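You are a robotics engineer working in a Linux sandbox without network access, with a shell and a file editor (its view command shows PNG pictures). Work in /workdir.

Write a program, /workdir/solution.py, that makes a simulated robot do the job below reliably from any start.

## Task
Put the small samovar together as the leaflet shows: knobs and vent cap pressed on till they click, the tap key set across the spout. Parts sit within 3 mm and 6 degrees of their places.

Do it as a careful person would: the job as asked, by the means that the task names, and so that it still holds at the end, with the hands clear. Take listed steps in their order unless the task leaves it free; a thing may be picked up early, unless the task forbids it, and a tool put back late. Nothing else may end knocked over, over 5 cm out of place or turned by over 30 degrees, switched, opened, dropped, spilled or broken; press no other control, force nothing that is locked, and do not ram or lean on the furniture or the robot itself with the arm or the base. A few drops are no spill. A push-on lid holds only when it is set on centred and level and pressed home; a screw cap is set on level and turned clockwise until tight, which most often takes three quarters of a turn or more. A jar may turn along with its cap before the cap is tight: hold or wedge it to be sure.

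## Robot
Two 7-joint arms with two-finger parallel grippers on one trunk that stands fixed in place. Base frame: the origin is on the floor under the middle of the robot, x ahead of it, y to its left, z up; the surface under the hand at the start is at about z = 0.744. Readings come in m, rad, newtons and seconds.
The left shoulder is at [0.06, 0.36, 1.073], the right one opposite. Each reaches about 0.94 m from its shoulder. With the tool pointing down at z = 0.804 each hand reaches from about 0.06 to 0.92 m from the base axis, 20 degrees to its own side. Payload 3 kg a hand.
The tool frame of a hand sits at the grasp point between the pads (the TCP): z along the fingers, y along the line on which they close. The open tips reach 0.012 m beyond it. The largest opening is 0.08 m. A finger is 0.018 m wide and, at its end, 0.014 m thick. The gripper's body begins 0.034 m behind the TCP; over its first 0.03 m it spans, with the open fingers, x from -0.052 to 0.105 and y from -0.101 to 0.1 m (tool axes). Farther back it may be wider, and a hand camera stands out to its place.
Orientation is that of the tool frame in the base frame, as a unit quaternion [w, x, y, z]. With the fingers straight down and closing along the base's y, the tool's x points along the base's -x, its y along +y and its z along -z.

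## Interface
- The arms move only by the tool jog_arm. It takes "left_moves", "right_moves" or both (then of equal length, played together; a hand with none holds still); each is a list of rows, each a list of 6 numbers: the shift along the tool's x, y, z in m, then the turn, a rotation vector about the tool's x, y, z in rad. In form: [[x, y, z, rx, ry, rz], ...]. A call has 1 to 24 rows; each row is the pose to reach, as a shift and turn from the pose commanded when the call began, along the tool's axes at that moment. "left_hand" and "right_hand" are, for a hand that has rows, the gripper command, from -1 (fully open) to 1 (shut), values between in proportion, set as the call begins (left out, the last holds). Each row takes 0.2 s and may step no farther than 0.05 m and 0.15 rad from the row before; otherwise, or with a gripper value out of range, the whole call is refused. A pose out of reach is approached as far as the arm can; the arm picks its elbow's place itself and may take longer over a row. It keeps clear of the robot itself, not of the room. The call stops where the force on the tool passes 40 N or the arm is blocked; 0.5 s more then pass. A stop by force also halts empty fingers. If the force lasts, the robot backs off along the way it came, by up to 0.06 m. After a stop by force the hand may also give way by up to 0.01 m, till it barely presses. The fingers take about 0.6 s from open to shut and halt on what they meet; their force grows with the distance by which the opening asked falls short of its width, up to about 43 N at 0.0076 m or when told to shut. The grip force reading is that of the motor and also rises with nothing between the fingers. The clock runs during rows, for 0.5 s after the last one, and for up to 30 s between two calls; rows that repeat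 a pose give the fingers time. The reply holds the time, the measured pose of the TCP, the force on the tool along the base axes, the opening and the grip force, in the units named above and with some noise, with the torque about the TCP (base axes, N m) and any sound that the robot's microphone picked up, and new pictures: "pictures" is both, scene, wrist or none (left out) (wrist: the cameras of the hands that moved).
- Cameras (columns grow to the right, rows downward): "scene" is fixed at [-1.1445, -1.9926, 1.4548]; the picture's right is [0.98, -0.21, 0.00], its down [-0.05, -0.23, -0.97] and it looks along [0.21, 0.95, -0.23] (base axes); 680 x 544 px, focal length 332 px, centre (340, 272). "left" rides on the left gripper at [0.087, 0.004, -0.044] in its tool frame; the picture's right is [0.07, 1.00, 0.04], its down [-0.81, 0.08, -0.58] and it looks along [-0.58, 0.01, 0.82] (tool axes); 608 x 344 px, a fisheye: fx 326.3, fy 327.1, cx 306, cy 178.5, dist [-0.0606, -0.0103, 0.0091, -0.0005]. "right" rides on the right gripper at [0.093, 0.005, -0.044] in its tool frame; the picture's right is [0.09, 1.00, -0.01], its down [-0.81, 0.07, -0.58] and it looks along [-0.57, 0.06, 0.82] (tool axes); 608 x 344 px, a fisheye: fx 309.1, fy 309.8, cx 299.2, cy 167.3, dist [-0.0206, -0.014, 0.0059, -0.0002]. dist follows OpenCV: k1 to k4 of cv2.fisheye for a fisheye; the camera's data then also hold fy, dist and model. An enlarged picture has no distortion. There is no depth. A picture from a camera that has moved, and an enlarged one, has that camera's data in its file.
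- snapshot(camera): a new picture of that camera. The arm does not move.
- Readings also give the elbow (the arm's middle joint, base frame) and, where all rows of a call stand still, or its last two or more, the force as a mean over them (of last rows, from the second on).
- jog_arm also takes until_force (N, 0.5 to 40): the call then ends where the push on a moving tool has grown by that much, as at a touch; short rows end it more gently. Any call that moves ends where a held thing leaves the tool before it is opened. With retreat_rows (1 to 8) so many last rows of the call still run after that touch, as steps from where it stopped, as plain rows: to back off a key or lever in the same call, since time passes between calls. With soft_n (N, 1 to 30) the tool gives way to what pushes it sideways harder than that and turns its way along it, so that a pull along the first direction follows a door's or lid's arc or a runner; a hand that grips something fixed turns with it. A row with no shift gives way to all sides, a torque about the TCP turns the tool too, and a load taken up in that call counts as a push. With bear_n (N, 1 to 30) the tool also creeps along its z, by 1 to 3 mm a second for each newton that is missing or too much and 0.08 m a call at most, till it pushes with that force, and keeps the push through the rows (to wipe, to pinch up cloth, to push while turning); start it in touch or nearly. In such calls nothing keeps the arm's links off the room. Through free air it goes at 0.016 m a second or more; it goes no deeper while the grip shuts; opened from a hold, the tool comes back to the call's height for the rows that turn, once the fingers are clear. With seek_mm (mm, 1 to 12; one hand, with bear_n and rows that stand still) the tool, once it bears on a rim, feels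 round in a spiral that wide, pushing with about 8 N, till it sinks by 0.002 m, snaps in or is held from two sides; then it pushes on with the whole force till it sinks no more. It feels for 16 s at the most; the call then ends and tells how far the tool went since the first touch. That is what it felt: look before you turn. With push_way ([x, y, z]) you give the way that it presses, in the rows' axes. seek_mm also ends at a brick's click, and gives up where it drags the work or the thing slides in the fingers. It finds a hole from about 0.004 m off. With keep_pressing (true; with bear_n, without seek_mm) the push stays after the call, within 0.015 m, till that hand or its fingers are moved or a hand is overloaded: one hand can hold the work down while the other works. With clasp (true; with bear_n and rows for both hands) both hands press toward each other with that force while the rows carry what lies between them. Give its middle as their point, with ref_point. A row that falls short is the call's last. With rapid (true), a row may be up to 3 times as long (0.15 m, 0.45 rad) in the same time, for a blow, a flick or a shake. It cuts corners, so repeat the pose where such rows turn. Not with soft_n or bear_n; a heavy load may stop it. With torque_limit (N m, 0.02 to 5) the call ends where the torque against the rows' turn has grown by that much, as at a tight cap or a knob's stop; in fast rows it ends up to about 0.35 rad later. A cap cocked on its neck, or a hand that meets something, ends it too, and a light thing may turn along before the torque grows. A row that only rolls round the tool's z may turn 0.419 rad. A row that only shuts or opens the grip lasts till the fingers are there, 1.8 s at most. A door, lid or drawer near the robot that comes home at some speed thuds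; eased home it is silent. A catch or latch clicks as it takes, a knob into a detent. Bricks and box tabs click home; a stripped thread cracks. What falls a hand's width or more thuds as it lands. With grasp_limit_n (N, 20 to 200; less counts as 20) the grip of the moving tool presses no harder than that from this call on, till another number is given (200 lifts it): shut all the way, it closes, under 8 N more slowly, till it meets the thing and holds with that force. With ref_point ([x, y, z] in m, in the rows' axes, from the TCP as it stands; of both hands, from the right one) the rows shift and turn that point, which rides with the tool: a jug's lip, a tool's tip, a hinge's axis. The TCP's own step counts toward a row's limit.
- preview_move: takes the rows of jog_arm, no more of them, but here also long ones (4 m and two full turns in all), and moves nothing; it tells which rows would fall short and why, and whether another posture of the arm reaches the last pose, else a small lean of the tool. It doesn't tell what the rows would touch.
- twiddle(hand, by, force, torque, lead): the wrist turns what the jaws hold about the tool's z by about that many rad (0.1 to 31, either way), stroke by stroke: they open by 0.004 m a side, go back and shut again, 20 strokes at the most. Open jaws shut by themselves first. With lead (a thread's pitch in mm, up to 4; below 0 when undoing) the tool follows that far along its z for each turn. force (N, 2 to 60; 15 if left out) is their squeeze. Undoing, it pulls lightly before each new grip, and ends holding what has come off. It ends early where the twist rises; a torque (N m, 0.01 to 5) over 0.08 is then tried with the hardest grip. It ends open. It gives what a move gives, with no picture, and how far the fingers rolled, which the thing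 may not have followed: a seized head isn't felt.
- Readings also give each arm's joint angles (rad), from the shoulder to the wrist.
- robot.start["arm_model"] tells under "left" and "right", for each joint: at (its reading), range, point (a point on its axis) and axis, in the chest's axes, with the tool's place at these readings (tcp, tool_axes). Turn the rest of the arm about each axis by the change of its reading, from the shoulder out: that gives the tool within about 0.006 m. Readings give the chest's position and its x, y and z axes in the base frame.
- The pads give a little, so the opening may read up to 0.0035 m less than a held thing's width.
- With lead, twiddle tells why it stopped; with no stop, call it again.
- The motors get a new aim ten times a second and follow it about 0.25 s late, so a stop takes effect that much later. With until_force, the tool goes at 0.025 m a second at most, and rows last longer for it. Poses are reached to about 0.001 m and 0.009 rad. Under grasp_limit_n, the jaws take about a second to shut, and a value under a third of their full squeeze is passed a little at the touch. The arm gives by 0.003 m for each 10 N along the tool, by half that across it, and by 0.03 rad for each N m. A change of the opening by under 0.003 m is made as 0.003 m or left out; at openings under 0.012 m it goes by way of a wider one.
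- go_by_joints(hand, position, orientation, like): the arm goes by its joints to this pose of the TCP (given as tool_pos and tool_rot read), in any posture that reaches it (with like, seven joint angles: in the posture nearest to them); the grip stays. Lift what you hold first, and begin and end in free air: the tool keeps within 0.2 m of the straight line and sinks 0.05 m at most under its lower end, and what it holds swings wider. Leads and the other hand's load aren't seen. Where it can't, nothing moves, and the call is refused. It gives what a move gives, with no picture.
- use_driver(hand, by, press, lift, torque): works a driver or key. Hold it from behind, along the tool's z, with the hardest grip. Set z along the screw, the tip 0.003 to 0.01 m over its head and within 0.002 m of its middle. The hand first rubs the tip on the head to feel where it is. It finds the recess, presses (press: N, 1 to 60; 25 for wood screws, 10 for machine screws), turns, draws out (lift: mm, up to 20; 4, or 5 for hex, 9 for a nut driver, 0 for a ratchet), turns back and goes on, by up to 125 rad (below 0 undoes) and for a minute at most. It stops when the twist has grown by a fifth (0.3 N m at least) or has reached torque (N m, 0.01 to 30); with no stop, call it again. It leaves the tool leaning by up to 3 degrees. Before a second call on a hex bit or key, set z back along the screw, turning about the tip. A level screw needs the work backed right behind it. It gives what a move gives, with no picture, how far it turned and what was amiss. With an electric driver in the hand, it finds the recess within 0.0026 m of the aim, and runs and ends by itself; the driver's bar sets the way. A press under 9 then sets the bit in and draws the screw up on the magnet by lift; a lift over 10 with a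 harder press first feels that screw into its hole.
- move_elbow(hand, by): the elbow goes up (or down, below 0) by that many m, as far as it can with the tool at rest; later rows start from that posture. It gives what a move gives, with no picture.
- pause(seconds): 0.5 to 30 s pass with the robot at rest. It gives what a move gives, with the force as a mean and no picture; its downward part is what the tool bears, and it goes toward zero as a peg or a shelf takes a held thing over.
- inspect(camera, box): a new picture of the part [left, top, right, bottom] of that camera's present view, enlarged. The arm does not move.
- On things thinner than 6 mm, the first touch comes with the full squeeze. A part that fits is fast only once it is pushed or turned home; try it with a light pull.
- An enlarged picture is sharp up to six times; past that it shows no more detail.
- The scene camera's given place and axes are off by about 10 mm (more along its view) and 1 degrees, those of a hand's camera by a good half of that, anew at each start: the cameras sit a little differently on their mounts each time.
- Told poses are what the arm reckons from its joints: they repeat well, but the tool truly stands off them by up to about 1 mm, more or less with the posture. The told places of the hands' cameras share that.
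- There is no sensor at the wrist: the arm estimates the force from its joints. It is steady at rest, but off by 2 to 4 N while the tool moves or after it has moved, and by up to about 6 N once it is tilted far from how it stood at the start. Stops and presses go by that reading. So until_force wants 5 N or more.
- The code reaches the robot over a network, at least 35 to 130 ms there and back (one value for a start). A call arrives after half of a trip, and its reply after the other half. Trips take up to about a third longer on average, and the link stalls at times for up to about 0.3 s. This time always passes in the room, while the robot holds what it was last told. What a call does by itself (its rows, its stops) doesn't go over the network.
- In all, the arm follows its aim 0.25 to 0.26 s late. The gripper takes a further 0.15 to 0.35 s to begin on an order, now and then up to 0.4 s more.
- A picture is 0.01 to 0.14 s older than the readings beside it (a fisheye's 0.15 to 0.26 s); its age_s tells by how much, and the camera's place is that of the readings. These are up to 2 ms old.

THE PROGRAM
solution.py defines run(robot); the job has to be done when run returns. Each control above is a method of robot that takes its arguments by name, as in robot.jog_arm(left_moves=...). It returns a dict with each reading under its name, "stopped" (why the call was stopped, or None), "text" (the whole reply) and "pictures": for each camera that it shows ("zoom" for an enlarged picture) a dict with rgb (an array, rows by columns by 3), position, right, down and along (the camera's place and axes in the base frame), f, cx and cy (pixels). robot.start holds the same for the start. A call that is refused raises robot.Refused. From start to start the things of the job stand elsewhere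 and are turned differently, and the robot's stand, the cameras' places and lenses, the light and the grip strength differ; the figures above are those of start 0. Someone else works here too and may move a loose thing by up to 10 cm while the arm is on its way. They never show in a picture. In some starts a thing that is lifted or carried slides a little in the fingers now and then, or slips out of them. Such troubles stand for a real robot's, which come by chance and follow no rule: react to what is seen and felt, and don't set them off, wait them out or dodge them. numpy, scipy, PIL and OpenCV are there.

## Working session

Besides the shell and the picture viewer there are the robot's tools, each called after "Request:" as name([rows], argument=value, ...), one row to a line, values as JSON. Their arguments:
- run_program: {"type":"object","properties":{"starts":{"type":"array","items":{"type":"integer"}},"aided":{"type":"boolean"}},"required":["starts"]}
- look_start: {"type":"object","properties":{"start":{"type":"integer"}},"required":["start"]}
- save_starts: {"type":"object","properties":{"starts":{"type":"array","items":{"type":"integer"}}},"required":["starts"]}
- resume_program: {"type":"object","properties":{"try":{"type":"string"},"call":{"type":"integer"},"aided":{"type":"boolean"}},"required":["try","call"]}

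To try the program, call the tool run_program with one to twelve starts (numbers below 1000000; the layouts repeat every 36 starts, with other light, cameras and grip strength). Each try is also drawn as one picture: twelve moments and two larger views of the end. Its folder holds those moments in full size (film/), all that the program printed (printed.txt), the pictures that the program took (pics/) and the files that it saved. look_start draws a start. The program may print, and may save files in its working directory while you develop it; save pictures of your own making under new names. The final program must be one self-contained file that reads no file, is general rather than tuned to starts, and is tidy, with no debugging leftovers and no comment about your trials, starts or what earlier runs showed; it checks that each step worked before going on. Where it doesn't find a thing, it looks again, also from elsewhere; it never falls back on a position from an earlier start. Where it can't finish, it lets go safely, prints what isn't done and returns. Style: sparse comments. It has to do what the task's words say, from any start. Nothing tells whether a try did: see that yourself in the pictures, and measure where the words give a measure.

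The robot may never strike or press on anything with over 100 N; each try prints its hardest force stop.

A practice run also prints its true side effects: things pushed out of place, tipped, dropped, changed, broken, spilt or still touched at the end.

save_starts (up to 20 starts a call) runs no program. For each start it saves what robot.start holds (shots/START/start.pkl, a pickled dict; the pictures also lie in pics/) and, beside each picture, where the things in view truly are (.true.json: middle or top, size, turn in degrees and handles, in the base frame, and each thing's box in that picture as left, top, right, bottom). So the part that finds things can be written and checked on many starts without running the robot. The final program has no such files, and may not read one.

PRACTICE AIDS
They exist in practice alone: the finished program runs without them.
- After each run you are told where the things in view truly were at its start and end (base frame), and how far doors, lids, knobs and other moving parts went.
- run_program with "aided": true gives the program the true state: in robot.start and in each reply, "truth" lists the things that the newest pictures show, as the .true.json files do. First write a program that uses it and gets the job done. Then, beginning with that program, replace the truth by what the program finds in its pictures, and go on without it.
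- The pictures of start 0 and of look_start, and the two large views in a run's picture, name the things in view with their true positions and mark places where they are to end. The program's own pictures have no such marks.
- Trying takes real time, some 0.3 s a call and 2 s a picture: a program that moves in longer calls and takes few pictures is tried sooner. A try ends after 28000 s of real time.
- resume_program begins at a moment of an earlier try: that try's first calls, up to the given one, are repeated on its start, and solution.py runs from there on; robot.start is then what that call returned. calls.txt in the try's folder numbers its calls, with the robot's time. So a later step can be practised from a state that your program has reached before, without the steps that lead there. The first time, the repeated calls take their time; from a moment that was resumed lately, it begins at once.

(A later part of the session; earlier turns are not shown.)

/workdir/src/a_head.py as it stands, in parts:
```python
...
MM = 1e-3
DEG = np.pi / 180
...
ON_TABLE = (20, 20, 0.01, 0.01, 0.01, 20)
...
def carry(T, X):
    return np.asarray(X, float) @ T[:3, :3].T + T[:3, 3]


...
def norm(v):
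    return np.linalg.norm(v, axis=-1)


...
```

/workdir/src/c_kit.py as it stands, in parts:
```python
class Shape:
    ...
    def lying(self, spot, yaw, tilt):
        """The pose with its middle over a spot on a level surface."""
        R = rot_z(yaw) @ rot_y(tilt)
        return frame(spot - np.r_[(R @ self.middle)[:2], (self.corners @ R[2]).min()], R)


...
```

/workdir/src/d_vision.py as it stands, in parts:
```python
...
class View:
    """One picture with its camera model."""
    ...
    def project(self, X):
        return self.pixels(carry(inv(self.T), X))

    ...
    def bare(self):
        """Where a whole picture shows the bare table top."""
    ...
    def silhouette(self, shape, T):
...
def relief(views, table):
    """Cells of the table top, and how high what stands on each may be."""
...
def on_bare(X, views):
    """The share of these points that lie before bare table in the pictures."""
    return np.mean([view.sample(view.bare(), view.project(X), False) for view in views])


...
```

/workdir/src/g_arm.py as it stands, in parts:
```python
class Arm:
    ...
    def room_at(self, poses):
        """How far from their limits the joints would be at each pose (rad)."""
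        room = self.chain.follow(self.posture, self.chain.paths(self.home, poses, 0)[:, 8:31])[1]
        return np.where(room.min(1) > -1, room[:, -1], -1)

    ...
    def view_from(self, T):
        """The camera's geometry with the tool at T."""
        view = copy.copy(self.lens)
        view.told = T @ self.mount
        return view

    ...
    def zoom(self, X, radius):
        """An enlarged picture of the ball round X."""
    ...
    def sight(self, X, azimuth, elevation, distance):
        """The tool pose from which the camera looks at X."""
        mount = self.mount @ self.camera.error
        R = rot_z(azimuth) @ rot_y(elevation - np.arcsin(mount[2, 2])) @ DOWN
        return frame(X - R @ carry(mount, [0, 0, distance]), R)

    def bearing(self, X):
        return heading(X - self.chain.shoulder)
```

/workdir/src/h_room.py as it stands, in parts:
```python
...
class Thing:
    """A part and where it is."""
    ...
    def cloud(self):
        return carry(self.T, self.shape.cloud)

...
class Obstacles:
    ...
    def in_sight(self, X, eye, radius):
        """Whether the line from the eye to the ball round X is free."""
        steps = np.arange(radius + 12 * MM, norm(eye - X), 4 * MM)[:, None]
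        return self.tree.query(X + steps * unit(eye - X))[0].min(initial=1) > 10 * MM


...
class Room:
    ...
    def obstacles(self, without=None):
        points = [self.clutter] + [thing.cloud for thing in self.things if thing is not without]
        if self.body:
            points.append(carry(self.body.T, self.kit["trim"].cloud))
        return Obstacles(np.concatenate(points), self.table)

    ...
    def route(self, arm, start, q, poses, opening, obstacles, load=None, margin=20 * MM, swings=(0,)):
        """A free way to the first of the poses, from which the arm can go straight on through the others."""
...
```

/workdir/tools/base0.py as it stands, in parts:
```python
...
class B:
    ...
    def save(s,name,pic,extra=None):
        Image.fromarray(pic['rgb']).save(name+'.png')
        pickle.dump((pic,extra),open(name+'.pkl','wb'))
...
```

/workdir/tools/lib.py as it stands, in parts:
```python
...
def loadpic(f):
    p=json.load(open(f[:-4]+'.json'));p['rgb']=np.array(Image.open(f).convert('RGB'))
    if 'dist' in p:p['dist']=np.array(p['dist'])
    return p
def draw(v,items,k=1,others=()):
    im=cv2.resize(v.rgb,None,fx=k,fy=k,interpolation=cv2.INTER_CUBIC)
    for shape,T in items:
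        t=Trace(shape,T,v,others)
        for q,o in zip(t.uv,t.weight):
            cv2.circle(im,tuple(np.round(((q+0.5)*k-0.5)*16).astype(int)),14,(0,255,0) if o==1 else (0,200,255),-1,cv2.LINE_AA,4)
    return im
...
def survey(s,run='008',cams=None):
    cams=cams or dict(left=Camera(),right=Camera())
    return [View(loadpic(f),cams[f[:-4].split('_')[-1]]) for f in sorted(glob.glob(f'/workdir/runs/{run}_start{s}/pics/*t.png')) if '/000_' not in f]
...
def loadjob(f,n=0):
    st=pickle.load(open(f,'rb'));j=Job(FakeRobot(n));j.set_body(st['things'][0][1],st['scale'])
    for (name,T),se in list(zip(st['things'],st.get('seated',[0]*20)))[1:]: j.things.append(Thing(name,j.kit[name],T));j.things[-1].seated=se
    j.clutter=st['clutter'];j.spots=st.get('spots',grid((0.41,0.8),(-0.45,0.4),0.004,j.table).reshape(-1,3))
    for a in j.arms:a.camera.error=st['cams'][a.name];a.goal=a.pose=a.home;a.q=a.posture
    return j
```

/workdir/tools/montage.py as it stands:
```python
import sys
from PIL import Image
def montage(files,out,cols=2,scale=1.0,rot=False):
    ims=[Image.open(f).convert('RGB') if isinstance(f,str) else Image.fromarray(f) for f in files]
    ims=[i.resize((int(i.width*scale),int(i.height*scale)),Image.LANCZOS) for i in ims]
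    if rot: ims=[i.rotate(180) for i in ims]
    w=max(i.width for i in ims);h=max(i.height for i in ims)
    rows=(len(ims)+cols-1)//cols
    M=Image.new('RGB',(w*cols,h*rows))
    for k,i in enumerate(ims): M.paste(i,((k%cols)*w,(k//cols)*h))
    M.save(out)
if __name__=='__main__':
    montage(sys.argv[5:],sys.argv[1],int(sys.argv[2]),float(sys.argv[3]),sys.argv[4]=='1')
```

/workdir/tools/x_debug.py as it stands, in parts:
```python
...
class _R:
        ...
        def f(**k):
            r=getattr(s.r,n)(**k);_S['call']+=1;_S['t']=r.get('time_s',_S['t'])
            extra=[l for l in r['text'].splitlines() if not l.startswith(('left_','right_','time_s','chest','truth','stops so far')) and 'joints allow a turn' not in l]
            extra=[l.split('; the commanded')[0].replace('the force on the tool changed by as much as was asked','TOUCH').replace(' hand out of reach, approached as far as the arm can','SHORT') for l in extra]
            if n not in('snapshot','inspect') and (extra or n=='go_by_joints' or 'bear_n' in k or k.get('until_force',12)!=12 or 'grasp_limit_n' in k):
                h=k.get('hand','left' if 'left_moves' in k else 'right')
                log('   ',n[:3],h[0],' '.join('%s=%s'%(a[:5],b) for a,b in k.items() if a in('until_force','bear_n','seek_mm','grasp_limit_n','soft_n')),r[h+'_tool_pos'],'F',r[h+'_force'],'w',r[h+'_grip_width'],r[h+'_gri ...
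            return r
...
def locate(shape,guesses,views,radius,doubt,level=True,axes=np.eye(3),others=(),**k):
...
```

```bash
cd /workdir && for s in 2 8; do grep "^\[" runs/013_start$s/log.txt | grep -v "identify\|plan " | sed -n '14,200p' | cut -c1-200; echo; done
```

```text
[133 251s]     go_ r  [0.3298, -0.56, 1.1196] F [-1.9, -0.1, 0.8] w 0.0409 0.1 
[138 260s]   fit006 pick basket sup 0.86 d=[-0.3 -0.1 -0. ] r=[0. 0. 0.]
[141 265s]     jog l grasp=45 [0.4232, 0.0181, 0.8104] F [0.3, -0.7, 0.2] w 0.031 39.0 
[147 273s]   fit007 look_at_seat body sup 0.87 d=[ 0.3 -0.3  0.2] r=[-0.  0. -0.]
[148 273s]   fit008 look_at_load basket sup 0.86 d=[ 0.7  0.3 -0.3] r=[-0.5  0.3  0. ]
[151 280s]     jog l until=7 [0.7168, -0.0464, 0.9707] F [-0.9, -1.4, 0.7] w 0.031 39.4 stopped in row 17 (left hand): TOUCH
[155 284s]   fit009 insert basket sup 0.86 d=[-0.4  0.4  0.1] r=[ 0.   0.3 -0. ]
[155 284s] fit basket 
[160 291s]   fit010 pick lid sup 0.02 d=[-10.3   7.1  -0. ] r=[0.  0.  1.2]
[160 291s] fit FAILED it is no longer where it was
[187 335s]     go_ r  [0.3304, -0.5603, 1.1195] F [-0.6, 0.8, 0.4] w 0.0799 0.1 
[225 404s] take_stock body 1.00 damper 0.90 basket 0.87 knob 0.82 knob 0.77 key 0.84 lid 0.86 cap 0.80
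[232 420s]   fit011 pick lid sup 0.83 d=[ 0.5 -0.1 -0. ] r=[0.  0.  0.2]
[237 427s]     jog l grasp=45 [0.5706, 0.2639, 0.7775] F [-0.2, -2.5, -1.6] w 0.0416 38.9 
[239 429s]     jog l  [0.5703, 0.2639, 0.8989] F [0.3, -0.5, -0.5] w 0.0 1.7 stopped in row 3 (left hand): the held thing left the tool
[242 434s] fit FAILED it is not in the fingers
[255 455s]     go_ l  [0.3297, 0.5595, 1.1202] F [-0.1, -2.0, -0.1] w 0.0799 0.1 
[268 476s]     go_ r  [0.3302, -0.5605, 1.1202] F [-1.2, 1.2, 1.0] w 0.0799 0.1 
[301 539s] take_stock body 1.00 damper 0.90 basket 0.87 knob 0.82 knob 0.77 key 0.84 lid 0.85 crown 0.77 cap 0.73
[307 555s]   fit012 pick lid sup 0.81 d=[ 0.4  0.  -0. ] r=[0.  0.  0.4]
[310 560s]     jog l grasp=45 [0.5729, 0.265, 0.7783] F [0.4, -2.6, 0.0] w 0.0416 38.3 
[311 561s]     jog l  [0.5724, 0.2657, 0.8188] F [-0.5, -1.2, -1.3] w 0.0317 0.2 stopped in row 3 (left hand): the held thing left the tool
[313 564s] fit FAILED it is not in the fingers
[382 681s] take_stock body 1.00 damper 0.90 basket 0.87 knob 0.82 knob 0.77 key 0.84 cap 0.73 lid 0.86 crown 0.72
[385 695s]     go_ r  [0.3299, -0.5599, 1.1193] F [-0.2, 1.1, 0.6] w 0.0799 0.0 
[389 701s]   fit013 pick lid sup 0.82 d=[ 0.4 -0.2 -0. ] r=[0.  0.  0.4]
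[393 707s]     jog l grasp=45 [0.5716, 0.2654, 0.7773] F [0.2, -2.8, 0.0] w 0.0416 38.8 
[397 714s]   fit014 look_at_seat body sup 0.84 d=[-0.2  0.1 -0. ] r=[-0.  0.  0.]
[398 714s]   fit015 look_at_load lid sup 0.78 d=[ 0.3 -0.1 -0.8] r=[-0.1  0.1 -0.4]
[403 723s]     jog l until=7 [0.7172, -0.0468, 0.9418] F [-0.1, -2.5, -2.7] w 0.0416 39.3 stopped in row 16 (left hand): TOUCH
[407 727s]   fit016 insert lid sup 0.85 d=[-0.1 -0.1 -0.2] r=[-0.1  0.1  0. ]
[407 727s] fit lid 
[414 745s]   fit017 pick knob sup 0.80 d=[-0.6 -0.4 -0. ] r=[-0.   0.  -0.2]
[418 750s]     jog r grasp=45 [0.3963, -0.118, 0.7625] F [-1.9, 1.5, 0.4] w 0.0162 39.1 
[425 762s]   fit018 look_at_seat lid sup 0.36 d=[-4.5  1.   0.1] r=[0.  0.  0.1]
[426 762s]   fit019 look_at_load knob sup 0.86 d=[ 1.2 -1.5 -0.1] r=[-0.6 -1.1  0. ]
[429 765s]   fit020 look_at_load knob sup 0.89 d=[-0. -0. -0.] r=[-0.1 -0.1 -0. ]
[432 768s]     jog r until=7 [0.6703, -0.0165, 0.9496] F [1.1, 0.0, 1.2] w 0.0162 38.5 stopped in row 4 (right hand): TOUCH
[435 770s]   fit021 look_at_seat lid sup 0.40 d=[-1.5  0.9  0. ] r=[ 0.  -0.   0.5]
[436 770s]   fit022 look_at_load knob sup 0.87 d=[ 0. -0.  0.] r=[0.  0.1 0. ]
[438 774s]     jog r until=7 [0.6685, -0.0157, 0.9494] F [1.4, -0.5, 1.0] w 0.0162 39.0 stopped in row 4 (right hand): TOUCH
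[441 776s]   fit023 look_at_seat lid sup 0.40 d=[-0.1  0.  -0.1] r=[ 0.  -0.   0.3]
[442 776s]   fit024 look_at_load knob sup 0.87 d=[-0. -0.  0.] r=[ 0. -0.  0.]
[444 779s]     jog r until=7 [0.668, -0.0163, 0.9495] F [1.3, -0.8, 0.2] w 0.0162 39.2 stopped in row 4 (right hand): TOUCH
[445 780s] fit FAILED it would not go in
[445 780s] Traceback (most recent call last):

[142 250s]   fit008 look_at_load basket sup 0.83 d=[-1.1 -0.6 -2.2] r=[-0.2  0.2 -0. ]
[145 253s]   fit009 look_at_load basket sup 0.82 d=[0. 0. 0.] r=[-0. -0.  0.]
[147 258s]     jog r until=7 [0.6899, 0.014, 0.9868] F [0.6, 0.9, 1.9] w 0.0338 29.0 stopped in row 17 (right hand): TOUCH
[151 262s]   fit010 insert basket sup 0.81 d=[-0.3  0.1  0. ] r=[-0.1  0.2 -0. ]
[151 262s] fit basket 
[158 277s]   fit011 pick lid sup 0.78 d=[-0.1  0.3  0. ] r=[-0.  -0.   0.1]
[162 282s]     jog l grasp=45 [0.696, 0.2535, 0.7757] F [1.1, 0.8, 0.2] w 0.0455 28.6 
[164 285s]     jog l  [0.6956, 0.2535, 0.9272] F [0.4, -2.2, -0.2] w 0.0 2.8 stopped in row 4 (left hand): the held thing left the tool
[167 289s] fit FAILED it is not in the fingers
[196 333s] take_stock body 1.00 crown 0.83 damper 0.90 basket 0.80 knob 0.83 knob 0.84 cap 0.91 key 0.78 lid 0.77
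[200 339s]   fit012 pick lid sup 0.86 d=[-0.9  0.2  0. ] r=[-0.   0.   0.3]
[204 345s]     jog l grasp=45 [0.6967, 0.2542, 0.7773] F [0.1, -1.2, 0.9] w 0.0455 28.6 
[208 351s]   fit013 look_at_seat body sup 0.65 d=[-0.7 -0.   0.1] r=[-0.  -0.  -0.1]
[209 351s]   fit014 look_at_load lid sup 0.81 d=[-0.8  1.3 -3.7] r=[ 0.1  0.1 -0.3]
[212 353s]   fit015 look_at_load lid sup 0.81 d=[0. 0. 0.] r=[ 0.  -0.  -0.2]
[217 360s]     jog l until=7 [0.6888, 0.0123, 0.9597] F [0.7, -0.1, -2.0] w 0.0454 28.5 stopped in row 17 (left hand): TOUCH
[221 364s]   fit016 insert lid sup 0.84 d=[ 0.3 -0.3  0. ] r=[-0.1 -0.  -0.7]
[221 364s] fit lid 
[226 378s]   fit017 pick knob sup 0.80 d=[ 0.7 -1.  -0. ] r=[-0.   0.   0.1]
[229 382s]     jog l grasp=45 [0.7428, 0.3708, 0.7592] F [0.6, 1.4, 0.5] w 0.0179 29.2 
[232 391s]     jog l  [0.4625, 0.1626, 1.1128] F [1.9, -0.2, -1.0] w 0.0 20.8 heard: thud | stopped in row 10 (left hand): the held thing left the tool
[233 392s]     pau r  [0.3293, -0.5601, 1.1195] F [0.0, 0.5, 0.9] w 0.0798 0.0 heard: thud, thud, thud
[235 394s] fit FAILED it is not in the fingers
[268 444s]     go_ r  [0.3306, -0.5603, 1.1198] F [-0.8, 0.8, 0.5] w 0.0798 0.0 
[295 493s] take_stock body 1.00 crown 0.83 damper 0.90 basket 0.80 knob 0.84 cap 0.91 key 0.78 lid 0.77
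[300 504s]   fit018 pick knob sup 0.87 d=[0.4 0.3 0. ] r=[-0.  -0.  -0.1]
[303 508s]     jog r grasp=45 [0.6087, -0.1903, 0.7579] F [0.4, 1.4, 2.0] w 0.0179 28.6 
[308 517s]   fit019 look_at_seat lid sup 0.15 d=[ 1.6  2.3 -0. ] r=[ 0. -0.  0.]
[308 517s] fit FAILED the lid is no longer where it was
[308 517s] Traceback (most recent call last):
```

```bash
cd /workdir && python tools/montage.py view/a.png 3 0.7 0 runs/013_start2/fit018.jpg runs/013_start2/fit019.jpg runs/013_start8/fit019.jpg runs/013_start1/fit014.jpg runs/013_start1/fit018.jpg runs/013_start1/fit011.jpg; grep "plan " runs/013_start2/log.txt | cut -c1-150 | tail -8; grep "plan " runs/013_start8/log.txt | cut -c1-150 | tail -8
```

```text
[155 284s]   plan lid [0.6549 0.2197 0.7608] -> [ 0.7181 -0.0467  0.9109] left cost 0.8 lean 0/0 1.0s
[225 404s]   plan lid [0.5698 0.2637 0.7608] -> [ 0.7181 -0.0467  0.9109] left cost 0.8 lean 0/0 0.9s
[301 539s]   plan lid [0.5724 0.2651 0.7608] -> [ 0.7181 -0.0467  0.9109] left cost 0.8 lean 0/0 0.8s
[382 681s]   plan lid [0.5719 0.2657 0.7608] -> [ 0.7181 -0.0467  0.9109] left cost 0.8 lean 0/0 0.9s
[407 727s]   plan knob [ 0.6089 -0.2589  0.7555] -> [ 0.7532 -0.0742  0.923 ] right cost 6.4 lean 15/75 0.8s
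[407 727s]   plan knob [ 0.6089 -0.2589  0.7555] -> [ 0.6827 -0.0192  0.9231] right cost 6.1 lean 15/75 0.8s
[407 727s]   plan knob [ 0.3942 -0.1221  0.7555] -> [ 0.7532 -0.0742  0.923 ] right cost 4.2 lean 25/65 0.8s
[407 727s]   plan knob [ 0.3942 -0.1221  0.7555] -> [ 0.6827 -0.0192  0.9231] right cost 3.7 lean 25/65 0.8s
[151 262s]   plan lid [0.6962 0.2526 0.7581] -> [0.6901 0.0137 0.9219] left cost 0.6 lean 0/0 0.9s
[196 333s]   plan lid [0.6992 0.2537 0.7581] -> [0.6901 0.0137 0.9219] left cost 4.2 lean 30/30 0.8s
[221 364s]   plan knob [0.7448 0.3755 0.7523] -> [ 0.654  -0.02    0.9355] left cost 4.6 lean 35/55 0.8s
[221 364s]   plan knob [0.7448 0.3755 0.7523] -> [0.7253 0.0467 0.9354] left cost 4.8 lean 35/55 0.8s
[221 364s]   plan knob [ 0.6087 -0.1936  0.7523] -> [ 0.654  -0.02    0.9355] right cost 7.9 lean 15/75 1.1s
[221 364s]   plan knob [ 0.6087 -0.1936  0.7523] -> [0.7253 0.0467 0.9354] None 0.9s
[295 493s]   plan knob [ 0.6087 -0.1936  0.7523] -> [ 0.654  -0.02    0.9355] right cost 7.9 lean 15/75 1.0s
[295 493s]   plan knob [ 0.6087 -0.1936  0.7523] -> [0.7253 0.0467 0.9354] None 0.9s
```

View /workdir/view/a.png

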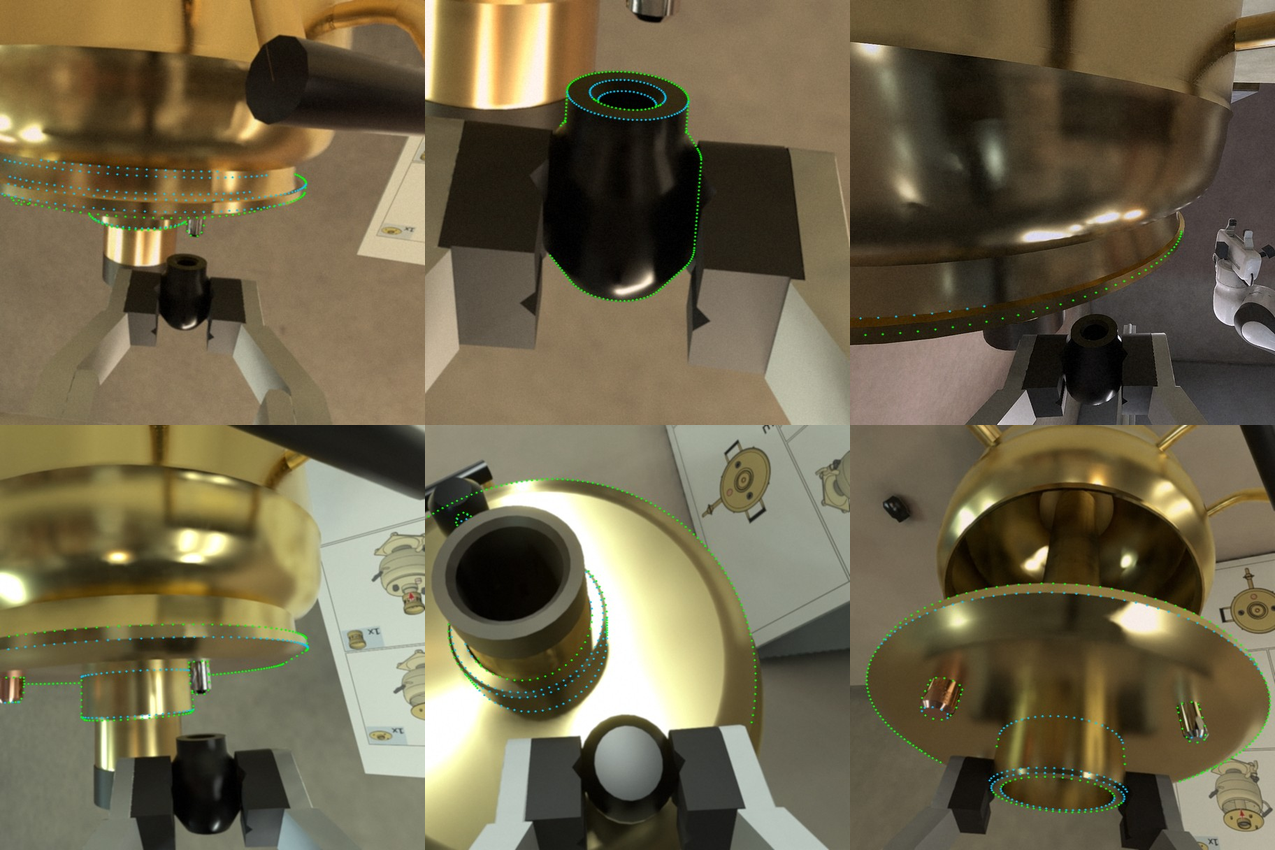

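```bash
cd /workdir && grep "^\[" runs/013_start2/log.txt | grep -v "plan " | head -22 | cut -c1-150; grep identify runs/013_start2/log.txt | tail -8| cut -c1-100; ls runs/013_start2/pics | head -60 | tr '\n' ' '; cat tools/t12.py | head -24
```

```text
[3 8s]     go_ l  [0.3299, 0.5602, 1.1196] F [0.7, -1.7, -0.1] w 0.0799 0.0 
[16 30s]     go_ l  [0.33, 0.56, 1.1195] F [-0.8, -0.2, 0.5] w 0.0799 0.1 
[44 75s]     go_ r  [0.3298, -0.5601, 1.1197] F [-1.4, 0.8, 0.6] w 0.0799 0.0 
[63 104s] identify lid 0.86 [0.6549 0.2197 0.7608] tilt 0
[65 113s]     go_ l  [0.3303, 0.56, 1.1202] F [0.3, -2.2, -0.4] w 0.0799 0.0 
[68 117s] identify cap 0.51 [ 0.5975 -0.3206  0.755 ] tilt 90
[72 128s] identify damper 0.90 [0.462  0.2055 0.7589] tilt 0
[75 134s] identify basket 0.87 [0.4237 0.0171 0.7765] tilt 0
[80 150s] identify knob 0.82 [ 0.6089 -0.2589  0.7555] tilt 90
[83 156s] identify knob 0.77 [ 0.3942 -0.1221  0.7555] tilt 90
[86 163s] identify key 0.84 [ 0.7144 -0.2323  0.7731] tilt 0
[86 163s] identify cap 0.57 [ 0.5741 -0.3073  0.755 ] tilt 90
[95 185s] identify cap 0.72 [0.6773 0.3325 0.7541] tilt 0
[100 196s] identify cap 0.51 [ 0.7316 -0.104   0.755 ] tilt 90
[109 211s] take_stock body 1.00 lid 0.86 damper 0.90 basket 0.87 knob 0.82 knob 0.77 key 0.84 cap 0.72
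[113 220s]   fit001 pick key sup 0.84 d=[-0.2 -0.1 -0. ] r=[ 0.   0.  -0.5]
[116 224s]     jog r grasp=45 [0.7127, -0.2324, 0.7843] F [0.3, 0.5, 1.8] w 0.03 38.8 
[120 230s]   fit002 look_at_seat body sup 0.69 d=[0.  0.2 0.1] r=[-0. -0.  0.]
[121 230s]   fit003 look_at_load key sup 0.71 d=[-1.5  1.9 -1.4] r=[ 3.9  3.8 -0.3]
[124 232s]   fit004 look_at_load key sup 0.74 d=[-0.2 -0.1  0.1] r=[0.1 0.1 0.4]
[126 236s]     jog r until=7 [0.6474, -0.1359, 0.8582] F [-2.1, 0.1, 1.3] w 0.0297 39.2 stopped in row 10 (right hand): TOUCH
[130 240s]   fit005 insert key sup 0.70 d=[ 0.9  0.1 -0.1] r=[0.3 0.2 1. ]
[210 377s] identify cap 0.80 [0.6774 0.3324 0.7541] tilt 0
[271 481s] identify lid 0.85 [0.5724 0.2651 0.7608] tilt 0
[276 492s] identify crown 0.77 [ 0.8742 -0.2747  0.7765] tilt 0
[279 497s] identify cap 0.56 [ 0.574  -0.3076  0.755 ] tilt 90
[291 522s] identify cap 0.73 [0.6775 0.3324 0.7541] tilt 0
[346 613s] identify lid 0.86 [0.5719 0.2657 0.7608] tilt 0
[369 655s] identify crown 0.72 [ 0.875  -0.2754  0.7765] tilt 0
[379 675s] identify cap 0.55 [ 0.7317 -0.104   0.755 ] tilt 90
000_left.json 000_left.png 000_right.json 000_right.png 000_scene.json 000_scene.png 009_left.json 009_left.png 013_left.json 013_left.png 017_left.json 017_left.png 025_right.json 025_right.png 028_right.json 028_right.png 032_right.json 032_right.png 036_zoom.json 036_zoom.png 040_zoom.json 040_zoom.png 045_zoom.json 045_zoom.png 049_zoom.json 049_zoom.png 052_zoom.json 052_zoom.png 061_zoom.json 061_zoom.png 065_zoom.json 065_zoom.png 068_zoom.json 068_zoom.png 072_zoom.json 072_zoom.png 075_zoom.json 075_zoom.png 079_zoom.json 079_zoom.png 086_zoom.json 086_zoom.png 091_zoom.json 091_zoom.png 095_zoom.json 095_zoom.png 101_zoom.json 101_zoom.png 105_zoom.json 105_zoom.png 108_zoom.json 108_zoom.png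 113_zoom.json 113_zoom.png 119_zoom.json 119_zoom.png 125_zoom.json 125_zoom.png 128_zoom.json 128_zoom.png from lib import *
def top(j,extra=()):
    im=np.full((400,620,3),255,np.uint8)
    def px(X):return np.c_[310-X[:,1]*500,400-(X[:,0]-0.3)*500].astype(int)
    P=j.obstacles().points;P=P[np.argsort(P[:,2])]
    col=cv2.applyColorMap((np.sqrt(np.clip((P[:,2]-j.table)/0.3,0,1))*255).astype(np.uint8),cv2.COLORMAP_TURBO)[:,0,::-1]
    for p,c in zip(px(P),col):cv2.circle(im,tuple(p),1,c.tolist(),-1)
    for t in j.things:
        if t.name in('knob','key'):
            d=t.T[:3,2 if t.name=='knob' else 1];a,b=px(np.array([t.middle,t.middle+0.04*d]));cv2.line(im,tuple(a),tuple(b),(0,0,0),1)
        cv2.putText(im,t.name,tuple(px(t.middle[None])[0]+[5,14]),0,0.35,(0,0,0))
    return im
if __name__=='__main__':
  ims=[]
  for s,n,k in[(0,'knob',1),(3,'damper',0),(4,'key',0),(5,'knob',1),(6,'key',0),(7,'knob',1)]:
    j=loadjob(f'states/{s}/state.pkl');ims.append(top(j))
    for m in STEPS[:STEPS.index(n)]:
        t=[t for t in j.named(m) if not t.seated][0];t.T=j.seats(m)[0];t.seated=True
    t=sorted(j.named(n),key=lambda t:t.middle[0])[k];ob=j.obstacles(t);tips=hand_corners(0)[:2].reshape(-1,3);C=[]
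    for lean in(range(-60,41,10) if n!='knob' else list(range(-135,-44,15))+list(range(45,136,15))):
        for sp in range(0,360,{'knob':180,'key':90}.get(n,15)):
            for roll in(0,-12,12):
                G=backed(frame(t.size('grip')*UP,rot_z(sp*DEG)@rot_y(-lean*DEG)@DOWN@rot_x(roll*DEG)),3*MM)
                G=shifted(G,max(0,t.size('floor')-carry(G,tips)[:,2].min())*UP);P=t.T@G
```

```bash
cd /workdir/tools && cat > t13.py <<'E'
from lib import *
def overview_of(run,j,k=0):
    cams={a.name:a.camera for a in j.arms}
    fs=[f for f in sorted(glob.glob(f'/workdir/runs/{run}/pics/*t.png')) if '/000_' not in f][6*k:6*k+6]
    return [View(loadpic(f),cams[f[:-4].split('_')[-1]]) for f in fs]
def relmap(j,vs):
    cells,h=relief(vs,j.table);things=j.things;j.things=[j.body];c,rest=j.survey(vs);j.things=things
    im=cv2.applyColorMap((np.sqrt(h/0.3)*255).astype(np.uint8),cv2.COLORMAP_BONE)[...,::-1].copy()
    im[rest,0]=255
    return cv2.resize(im[::-1,::-1],None,fx=2,fy=2,interpolation=cv2.INTER_NEAREST)
if __name__=='__main__':
    run=sys.argv[1];j=loadjob(f'/workdir/runs/{run}/state.pkl');vs=overview_of(run,j)
    ims=[(v.rgb*np.where(v.bare(),1,0.55)[...,None]).astype(np.uint8) for v in vs]
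    m=relmap(j,vs)
    top=np.vstack([np.hstack(ims[:3]),np.hstack(ims[3:])]);top=cv2.resize(top,None,fx=0.7,fy=0.7,interpolation=cv2.INTER_AREA)
    m=np.pad(m,((0,0),(0,top.shape[1]-m.shape[1]),(0,0)))
    Image.fromarray(np.vstack([top,m])).save('/workdir/view/a.png')
E
python t13.py 013_start2
```

```text
(no output)
```

View /workdir/view/a.png

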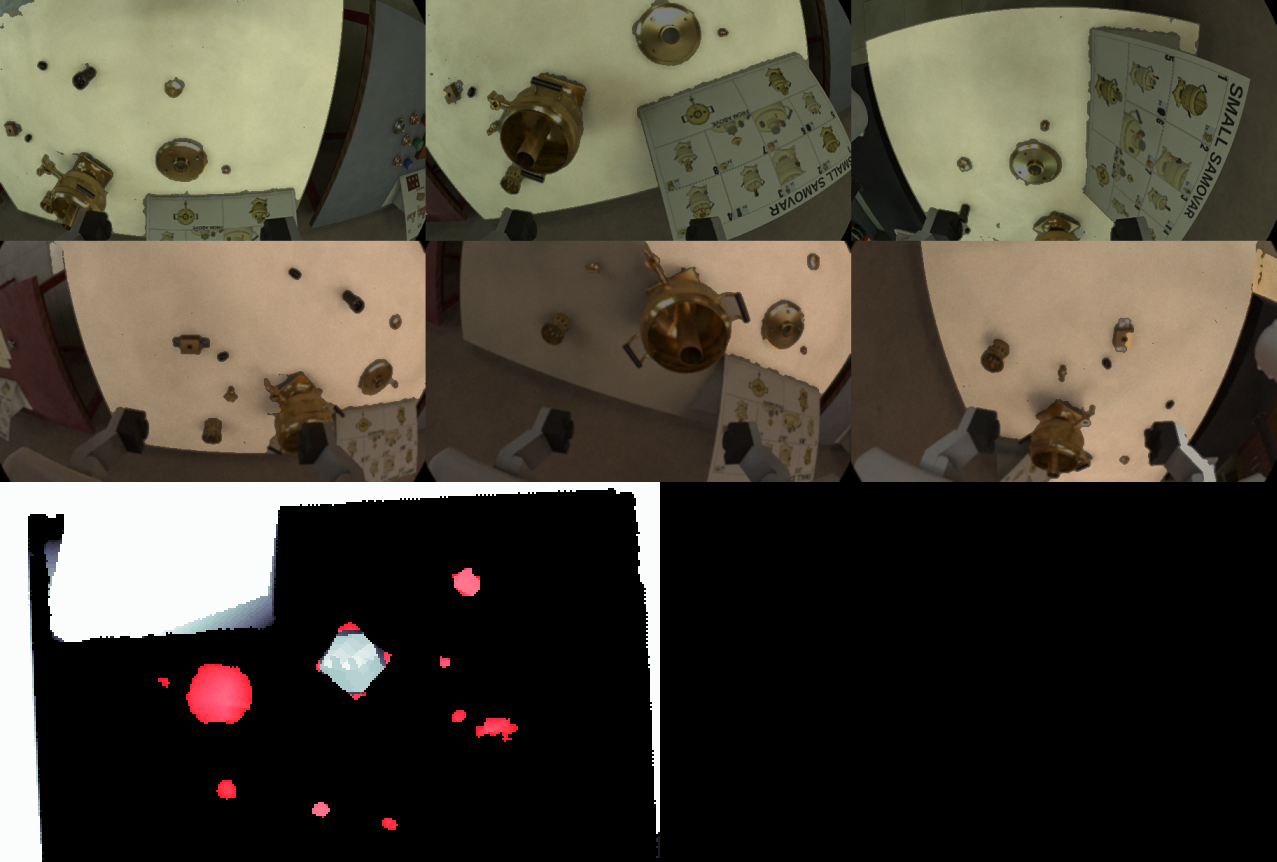

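```bash
cd /workdir/tools && cat > t14.py <<'E'
from t13 import *
j=loadjob('/workdir/runs/013_start2/state.pkl');vs=overview_of('013_start2',j)
ims=[]
for f,cam,spot,name in[('065',1,(0.874,-0.276),'crown'),('095',0,(0.677,0.332),'cap'),('068',1,(0.5975,-0.3206),'cap')]:
    v=View(loadpic(f'/workdir/runs/013_start2/pics/{f}_zoom.png'),j.arms[cam].camera)
    sh=j.kit[name];g=[sh.lying(np.r_[spot,j.table],0,0)]
    T,s=locate(sh,g,[v],18*MM,ON_TABLE);th=Thing(name,sh,T)
    inside=v.silhouette(sh,T)>0
    print(name,T[:3,3],s,on_bare(th.cloud,vs),np.median(v.rgb[inside],0),np.median(v.rgb[~inside],0))
    ims.append(draw(v,[(sh,T)]))
Image.fromarray(np.hstack(ims)).resize((1368,456)).save('/workdir/view/a.png')
E
python t14.py
```

```text
crown [ 0.8793 -0.2826  0.747 ] 0.79265267669669 0.06310916179337232 [101.  85.  46.] [166. 163. 134.]
cap [0.677 0.332 0.747] 0.0 0.07962962962962963 [nan nan nan] [177. 172. 142.]
cap [ 0.5975 -0.3206  0.747 ] 0.0 0.007407407407407408 [nan nan nan] [153. 144. 108.]
numpy/_core/fromnumeric.py:3860: RuntimeWarning: Mean of empty slice.
  return _methods._mean(a, axis=axis, dtype=dtype,
numpy/_core/_methods.py:136: RuntimeWarning: invalid value encountered in divide
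  ret = um.true_divide(
```

View /workdir/view/a.png

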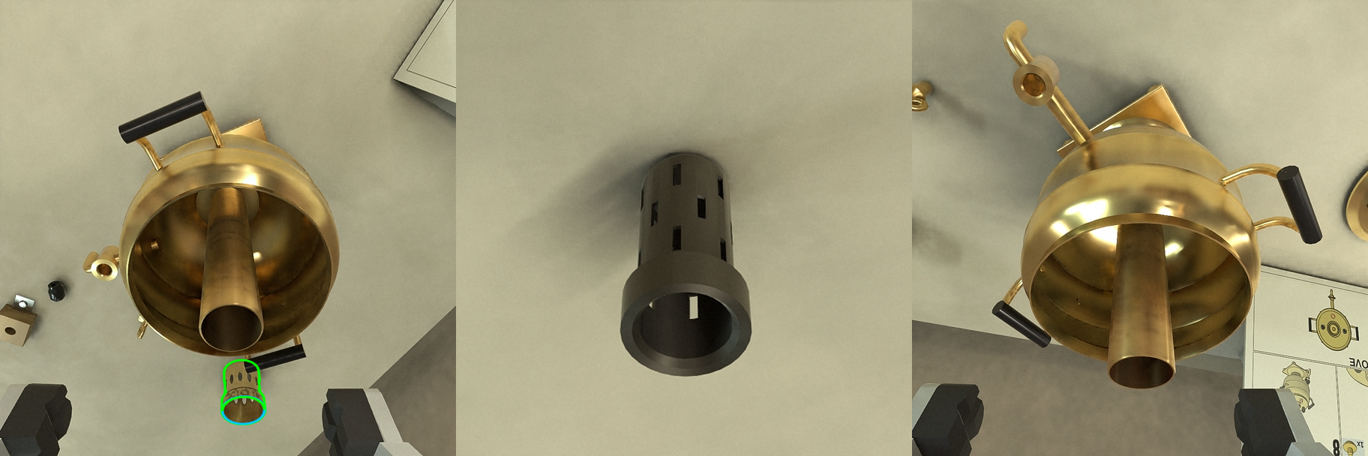

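```bash
cd /workdir/tools && cat ../runs/013_start2/pics/095_zoom.json | tr -d ' \n' | cut -c1-400; echo; cat > t14.py <<'E'
from t13 import *
run='013_start2'
j=loadjob(f'/workdir/runs/{run}/state.pkl');vs=overview_of(run,j)
ims=[]
def zooms(run,X,cam):
    for f in sorted(glob.glob(f'/workdir/runs/{run}/pics/*zoom.json')):
        p=json.load(open(f))
        if norm(np.cross(X-np.array(p['position']),p['along']))<0.03: yield f,View(loadpic(f[:-5]+'.png'),cam)
for cam,spot,name in[(1,(0.874,-0.276),'crown'),(0,(0.677,0.332),'cap')]:
  for f,v in list(zooms(run,np.r_[spot,j.table+0.02],j.arms[cam].camera))[:2]:
    sh=j.kit[name];g=[sh.lying(np.r_[spot,j.table],0,0)]
    T,s=locate(sh,g,[v],18*MM,ON_TABLE);th=Thing(name,sh,T)
    inside=v.silhouette(sh,T)>0
    print(f[-14:],name,T[:3,3],s,on_bare(th.cloud,vs),np.median(v.rgb[inside],0),np.median(v.rgb[~inside],0))
    ims.append(draw(v,[(sh,T)]))
Image.fromarray(np.hstack(ims)).resize((340*len(ims),340)).save('/workdir/view/a.png')
E
python t14.py
```

```text
{"position":[0.2842,0.137,0.9881],"right":[0.6592,0.7519,-0.0011],"down":[0.5767,-0.5045,0.6426],"along":[0.4826,-0.4244,-0.7662],"f":1461.7,"cx":302.9,"cy":310.3,"age_s":0.201}

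/263_zoom.json crown [ 0.8748 -0.2752  0.747 ] 0.7916519231004828 0.0192495126705653 [105.  82.  43.] [143. 130. 100.]
/318_zoom.json crown [ 0.8742 -0.2747  0.747 ] 0.8317013377754835 0.024366471734892786 [98. 75. 38.] [145. 132. 102.]
/119_zoom.json cap [0.6773 0.3325 0.747 ] 0.890350721737818 0.08518518518518518 [181. 135.  86.] [197. 191. 158.]
/247_zoom.json cap [0.6774 0.3324 0.747 ] 0.9065782560728771 0.08333333333333333 [174. 130.  83.] [191. 185. 153.]
```

View /workdir/view/a.png

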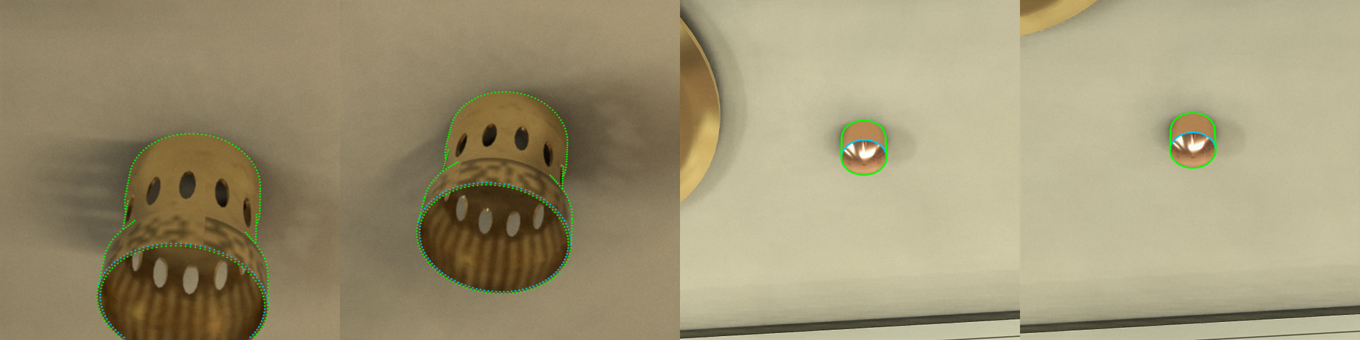

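```bash
cd /workdir/tools && cat > t15.py <<'E'
from t13 import *
run='013_start2'
j=loadjob(f'/workdir/runs/{run}/state.pkl',2);vs=overview_of(run,j)
j.things=[j.body];j.survey(vs)
X=np.r_[0.874,-0.276,j.table+0.02];ob=j.obstacles();arm=j.arms[1];radius=0.055+0.013
for el in(50,70,35):
  for turn in(0,40,-40,80,-80,120,-120):
    T=arm.sight(X,arm.bearing(X)-arm.side*turn*DEG,el*DEG,0.3)
    print(el,turn,T[:3,3],ob.in_sight(X,arm.view_from(T).eye,radius/2),arm.room_at(T[None]),j.route(arm,arm.home,arm.posture,[T],0.08,ob) is not None)
E
python t15.py
```

```text
50 0 [ 0.7779 -0.2656  0.9458] False [0.8901] True
50 40 [ 0.7937 -0.3298  0.9458] False [0.8058] True
50 -40 [ 0.8071 -0.2063  0.9458] False [0.6057] True
50 80 [ 0.8471 -0.3688  0.9458] False [0.2779] True
50 -80 [ 0.8676 -0.1796  0.9458] False [-1.] False
50 120 [ 0.913  -0.3644  0.9458] False [-1.] False
50 -120 [ 0.931  -0.198   0.9458] False [-1.] False
70 0 [ 0.8444 -0.2587  0.9673] False [-1.] False
70 40 [ 0.8403 -0.2818  0.9673] False [-1.] False
70 -40 [ 0.8625 -0.2438  0.9673] False [-1.] False
70 80 [ 0.8519 -0.3021  0.9673] False [-0.0595] False
70 -80 [ 0.8859 -0.2439  0.9673] False [-1.] False
70 120 [ 0.8738 -0.3102  0.9673] False [0.2373] True
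70 -120 [ 0.9037 -0.259   0.9673] False [-1.] False
35 0 [ 0.7351 -0.27    0.9152] True [0.9542] True
35 40 [ 0.7637 -0.3607  0.9152] False [1.1465] True
35 -40 [ 0.7714 -0.1821  0.9152] False [0.76] True
35 80 [ 0.844  -0.4118  0.9152] False [0.2879] True
35 -80 [ 0.8558 -0.1382  0.9152] False [-1.] False
35 120 [ 0.9383 -0.3993  0.9152] True [-1.] False
35 -120 [ 0.9486 -0.1587  0.9152] False [-1.] False
```

```bash
cd /workdir/tools && cat > t16.py <<'E'
from t13 import *
run='013_start2'
j=loadjob(f'/workdir/runs/{run}/state.pkl',2);s=j.body.shape.scale
ims=[]
for f,c in(('036',1),('049',1),('052',1)):
    v=View(loadpic(f'/workdir/runs/{run}/pics/{f}_zoom.png'),j.arms[c].camera)
    k=3;im=cv2.resize(v.rgb,None,fx=k,fy=k,interpolation=cv2.INTER_CUBIC)
    def P(X):return ((v.project(carry(j.body.T,np.array(X)*MM*s))+0.5)*k-0.5).round().astype(np.int32)
    for z,col in((10,(255,0,0)),(14,(0,255,0))):
        cv2.polylines(im,[P([(50,50,z),(-50,50,z),(-50,-50,z),(50,-50,z)])],True,col,1)
    for q in P(j.kit['trim'].cloud[j.kit['trim'].cloud[:,2]>0.02]/MM/s):cv2.circle(im,tuple(q),1,(0,0,255),-1)
    c=P([(0,0,40)])[0];ims.append(np.pad(im,((500,500),(500,500),(0,0)))[c[1]+150:c[1]+850,c[0]:c[0]+1000])
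Image.fromarray(np.hstack(ims)).resize((1800,420)).save('/workdir/view/a.png')
E
python t16.py
```

```text
(no output)
```

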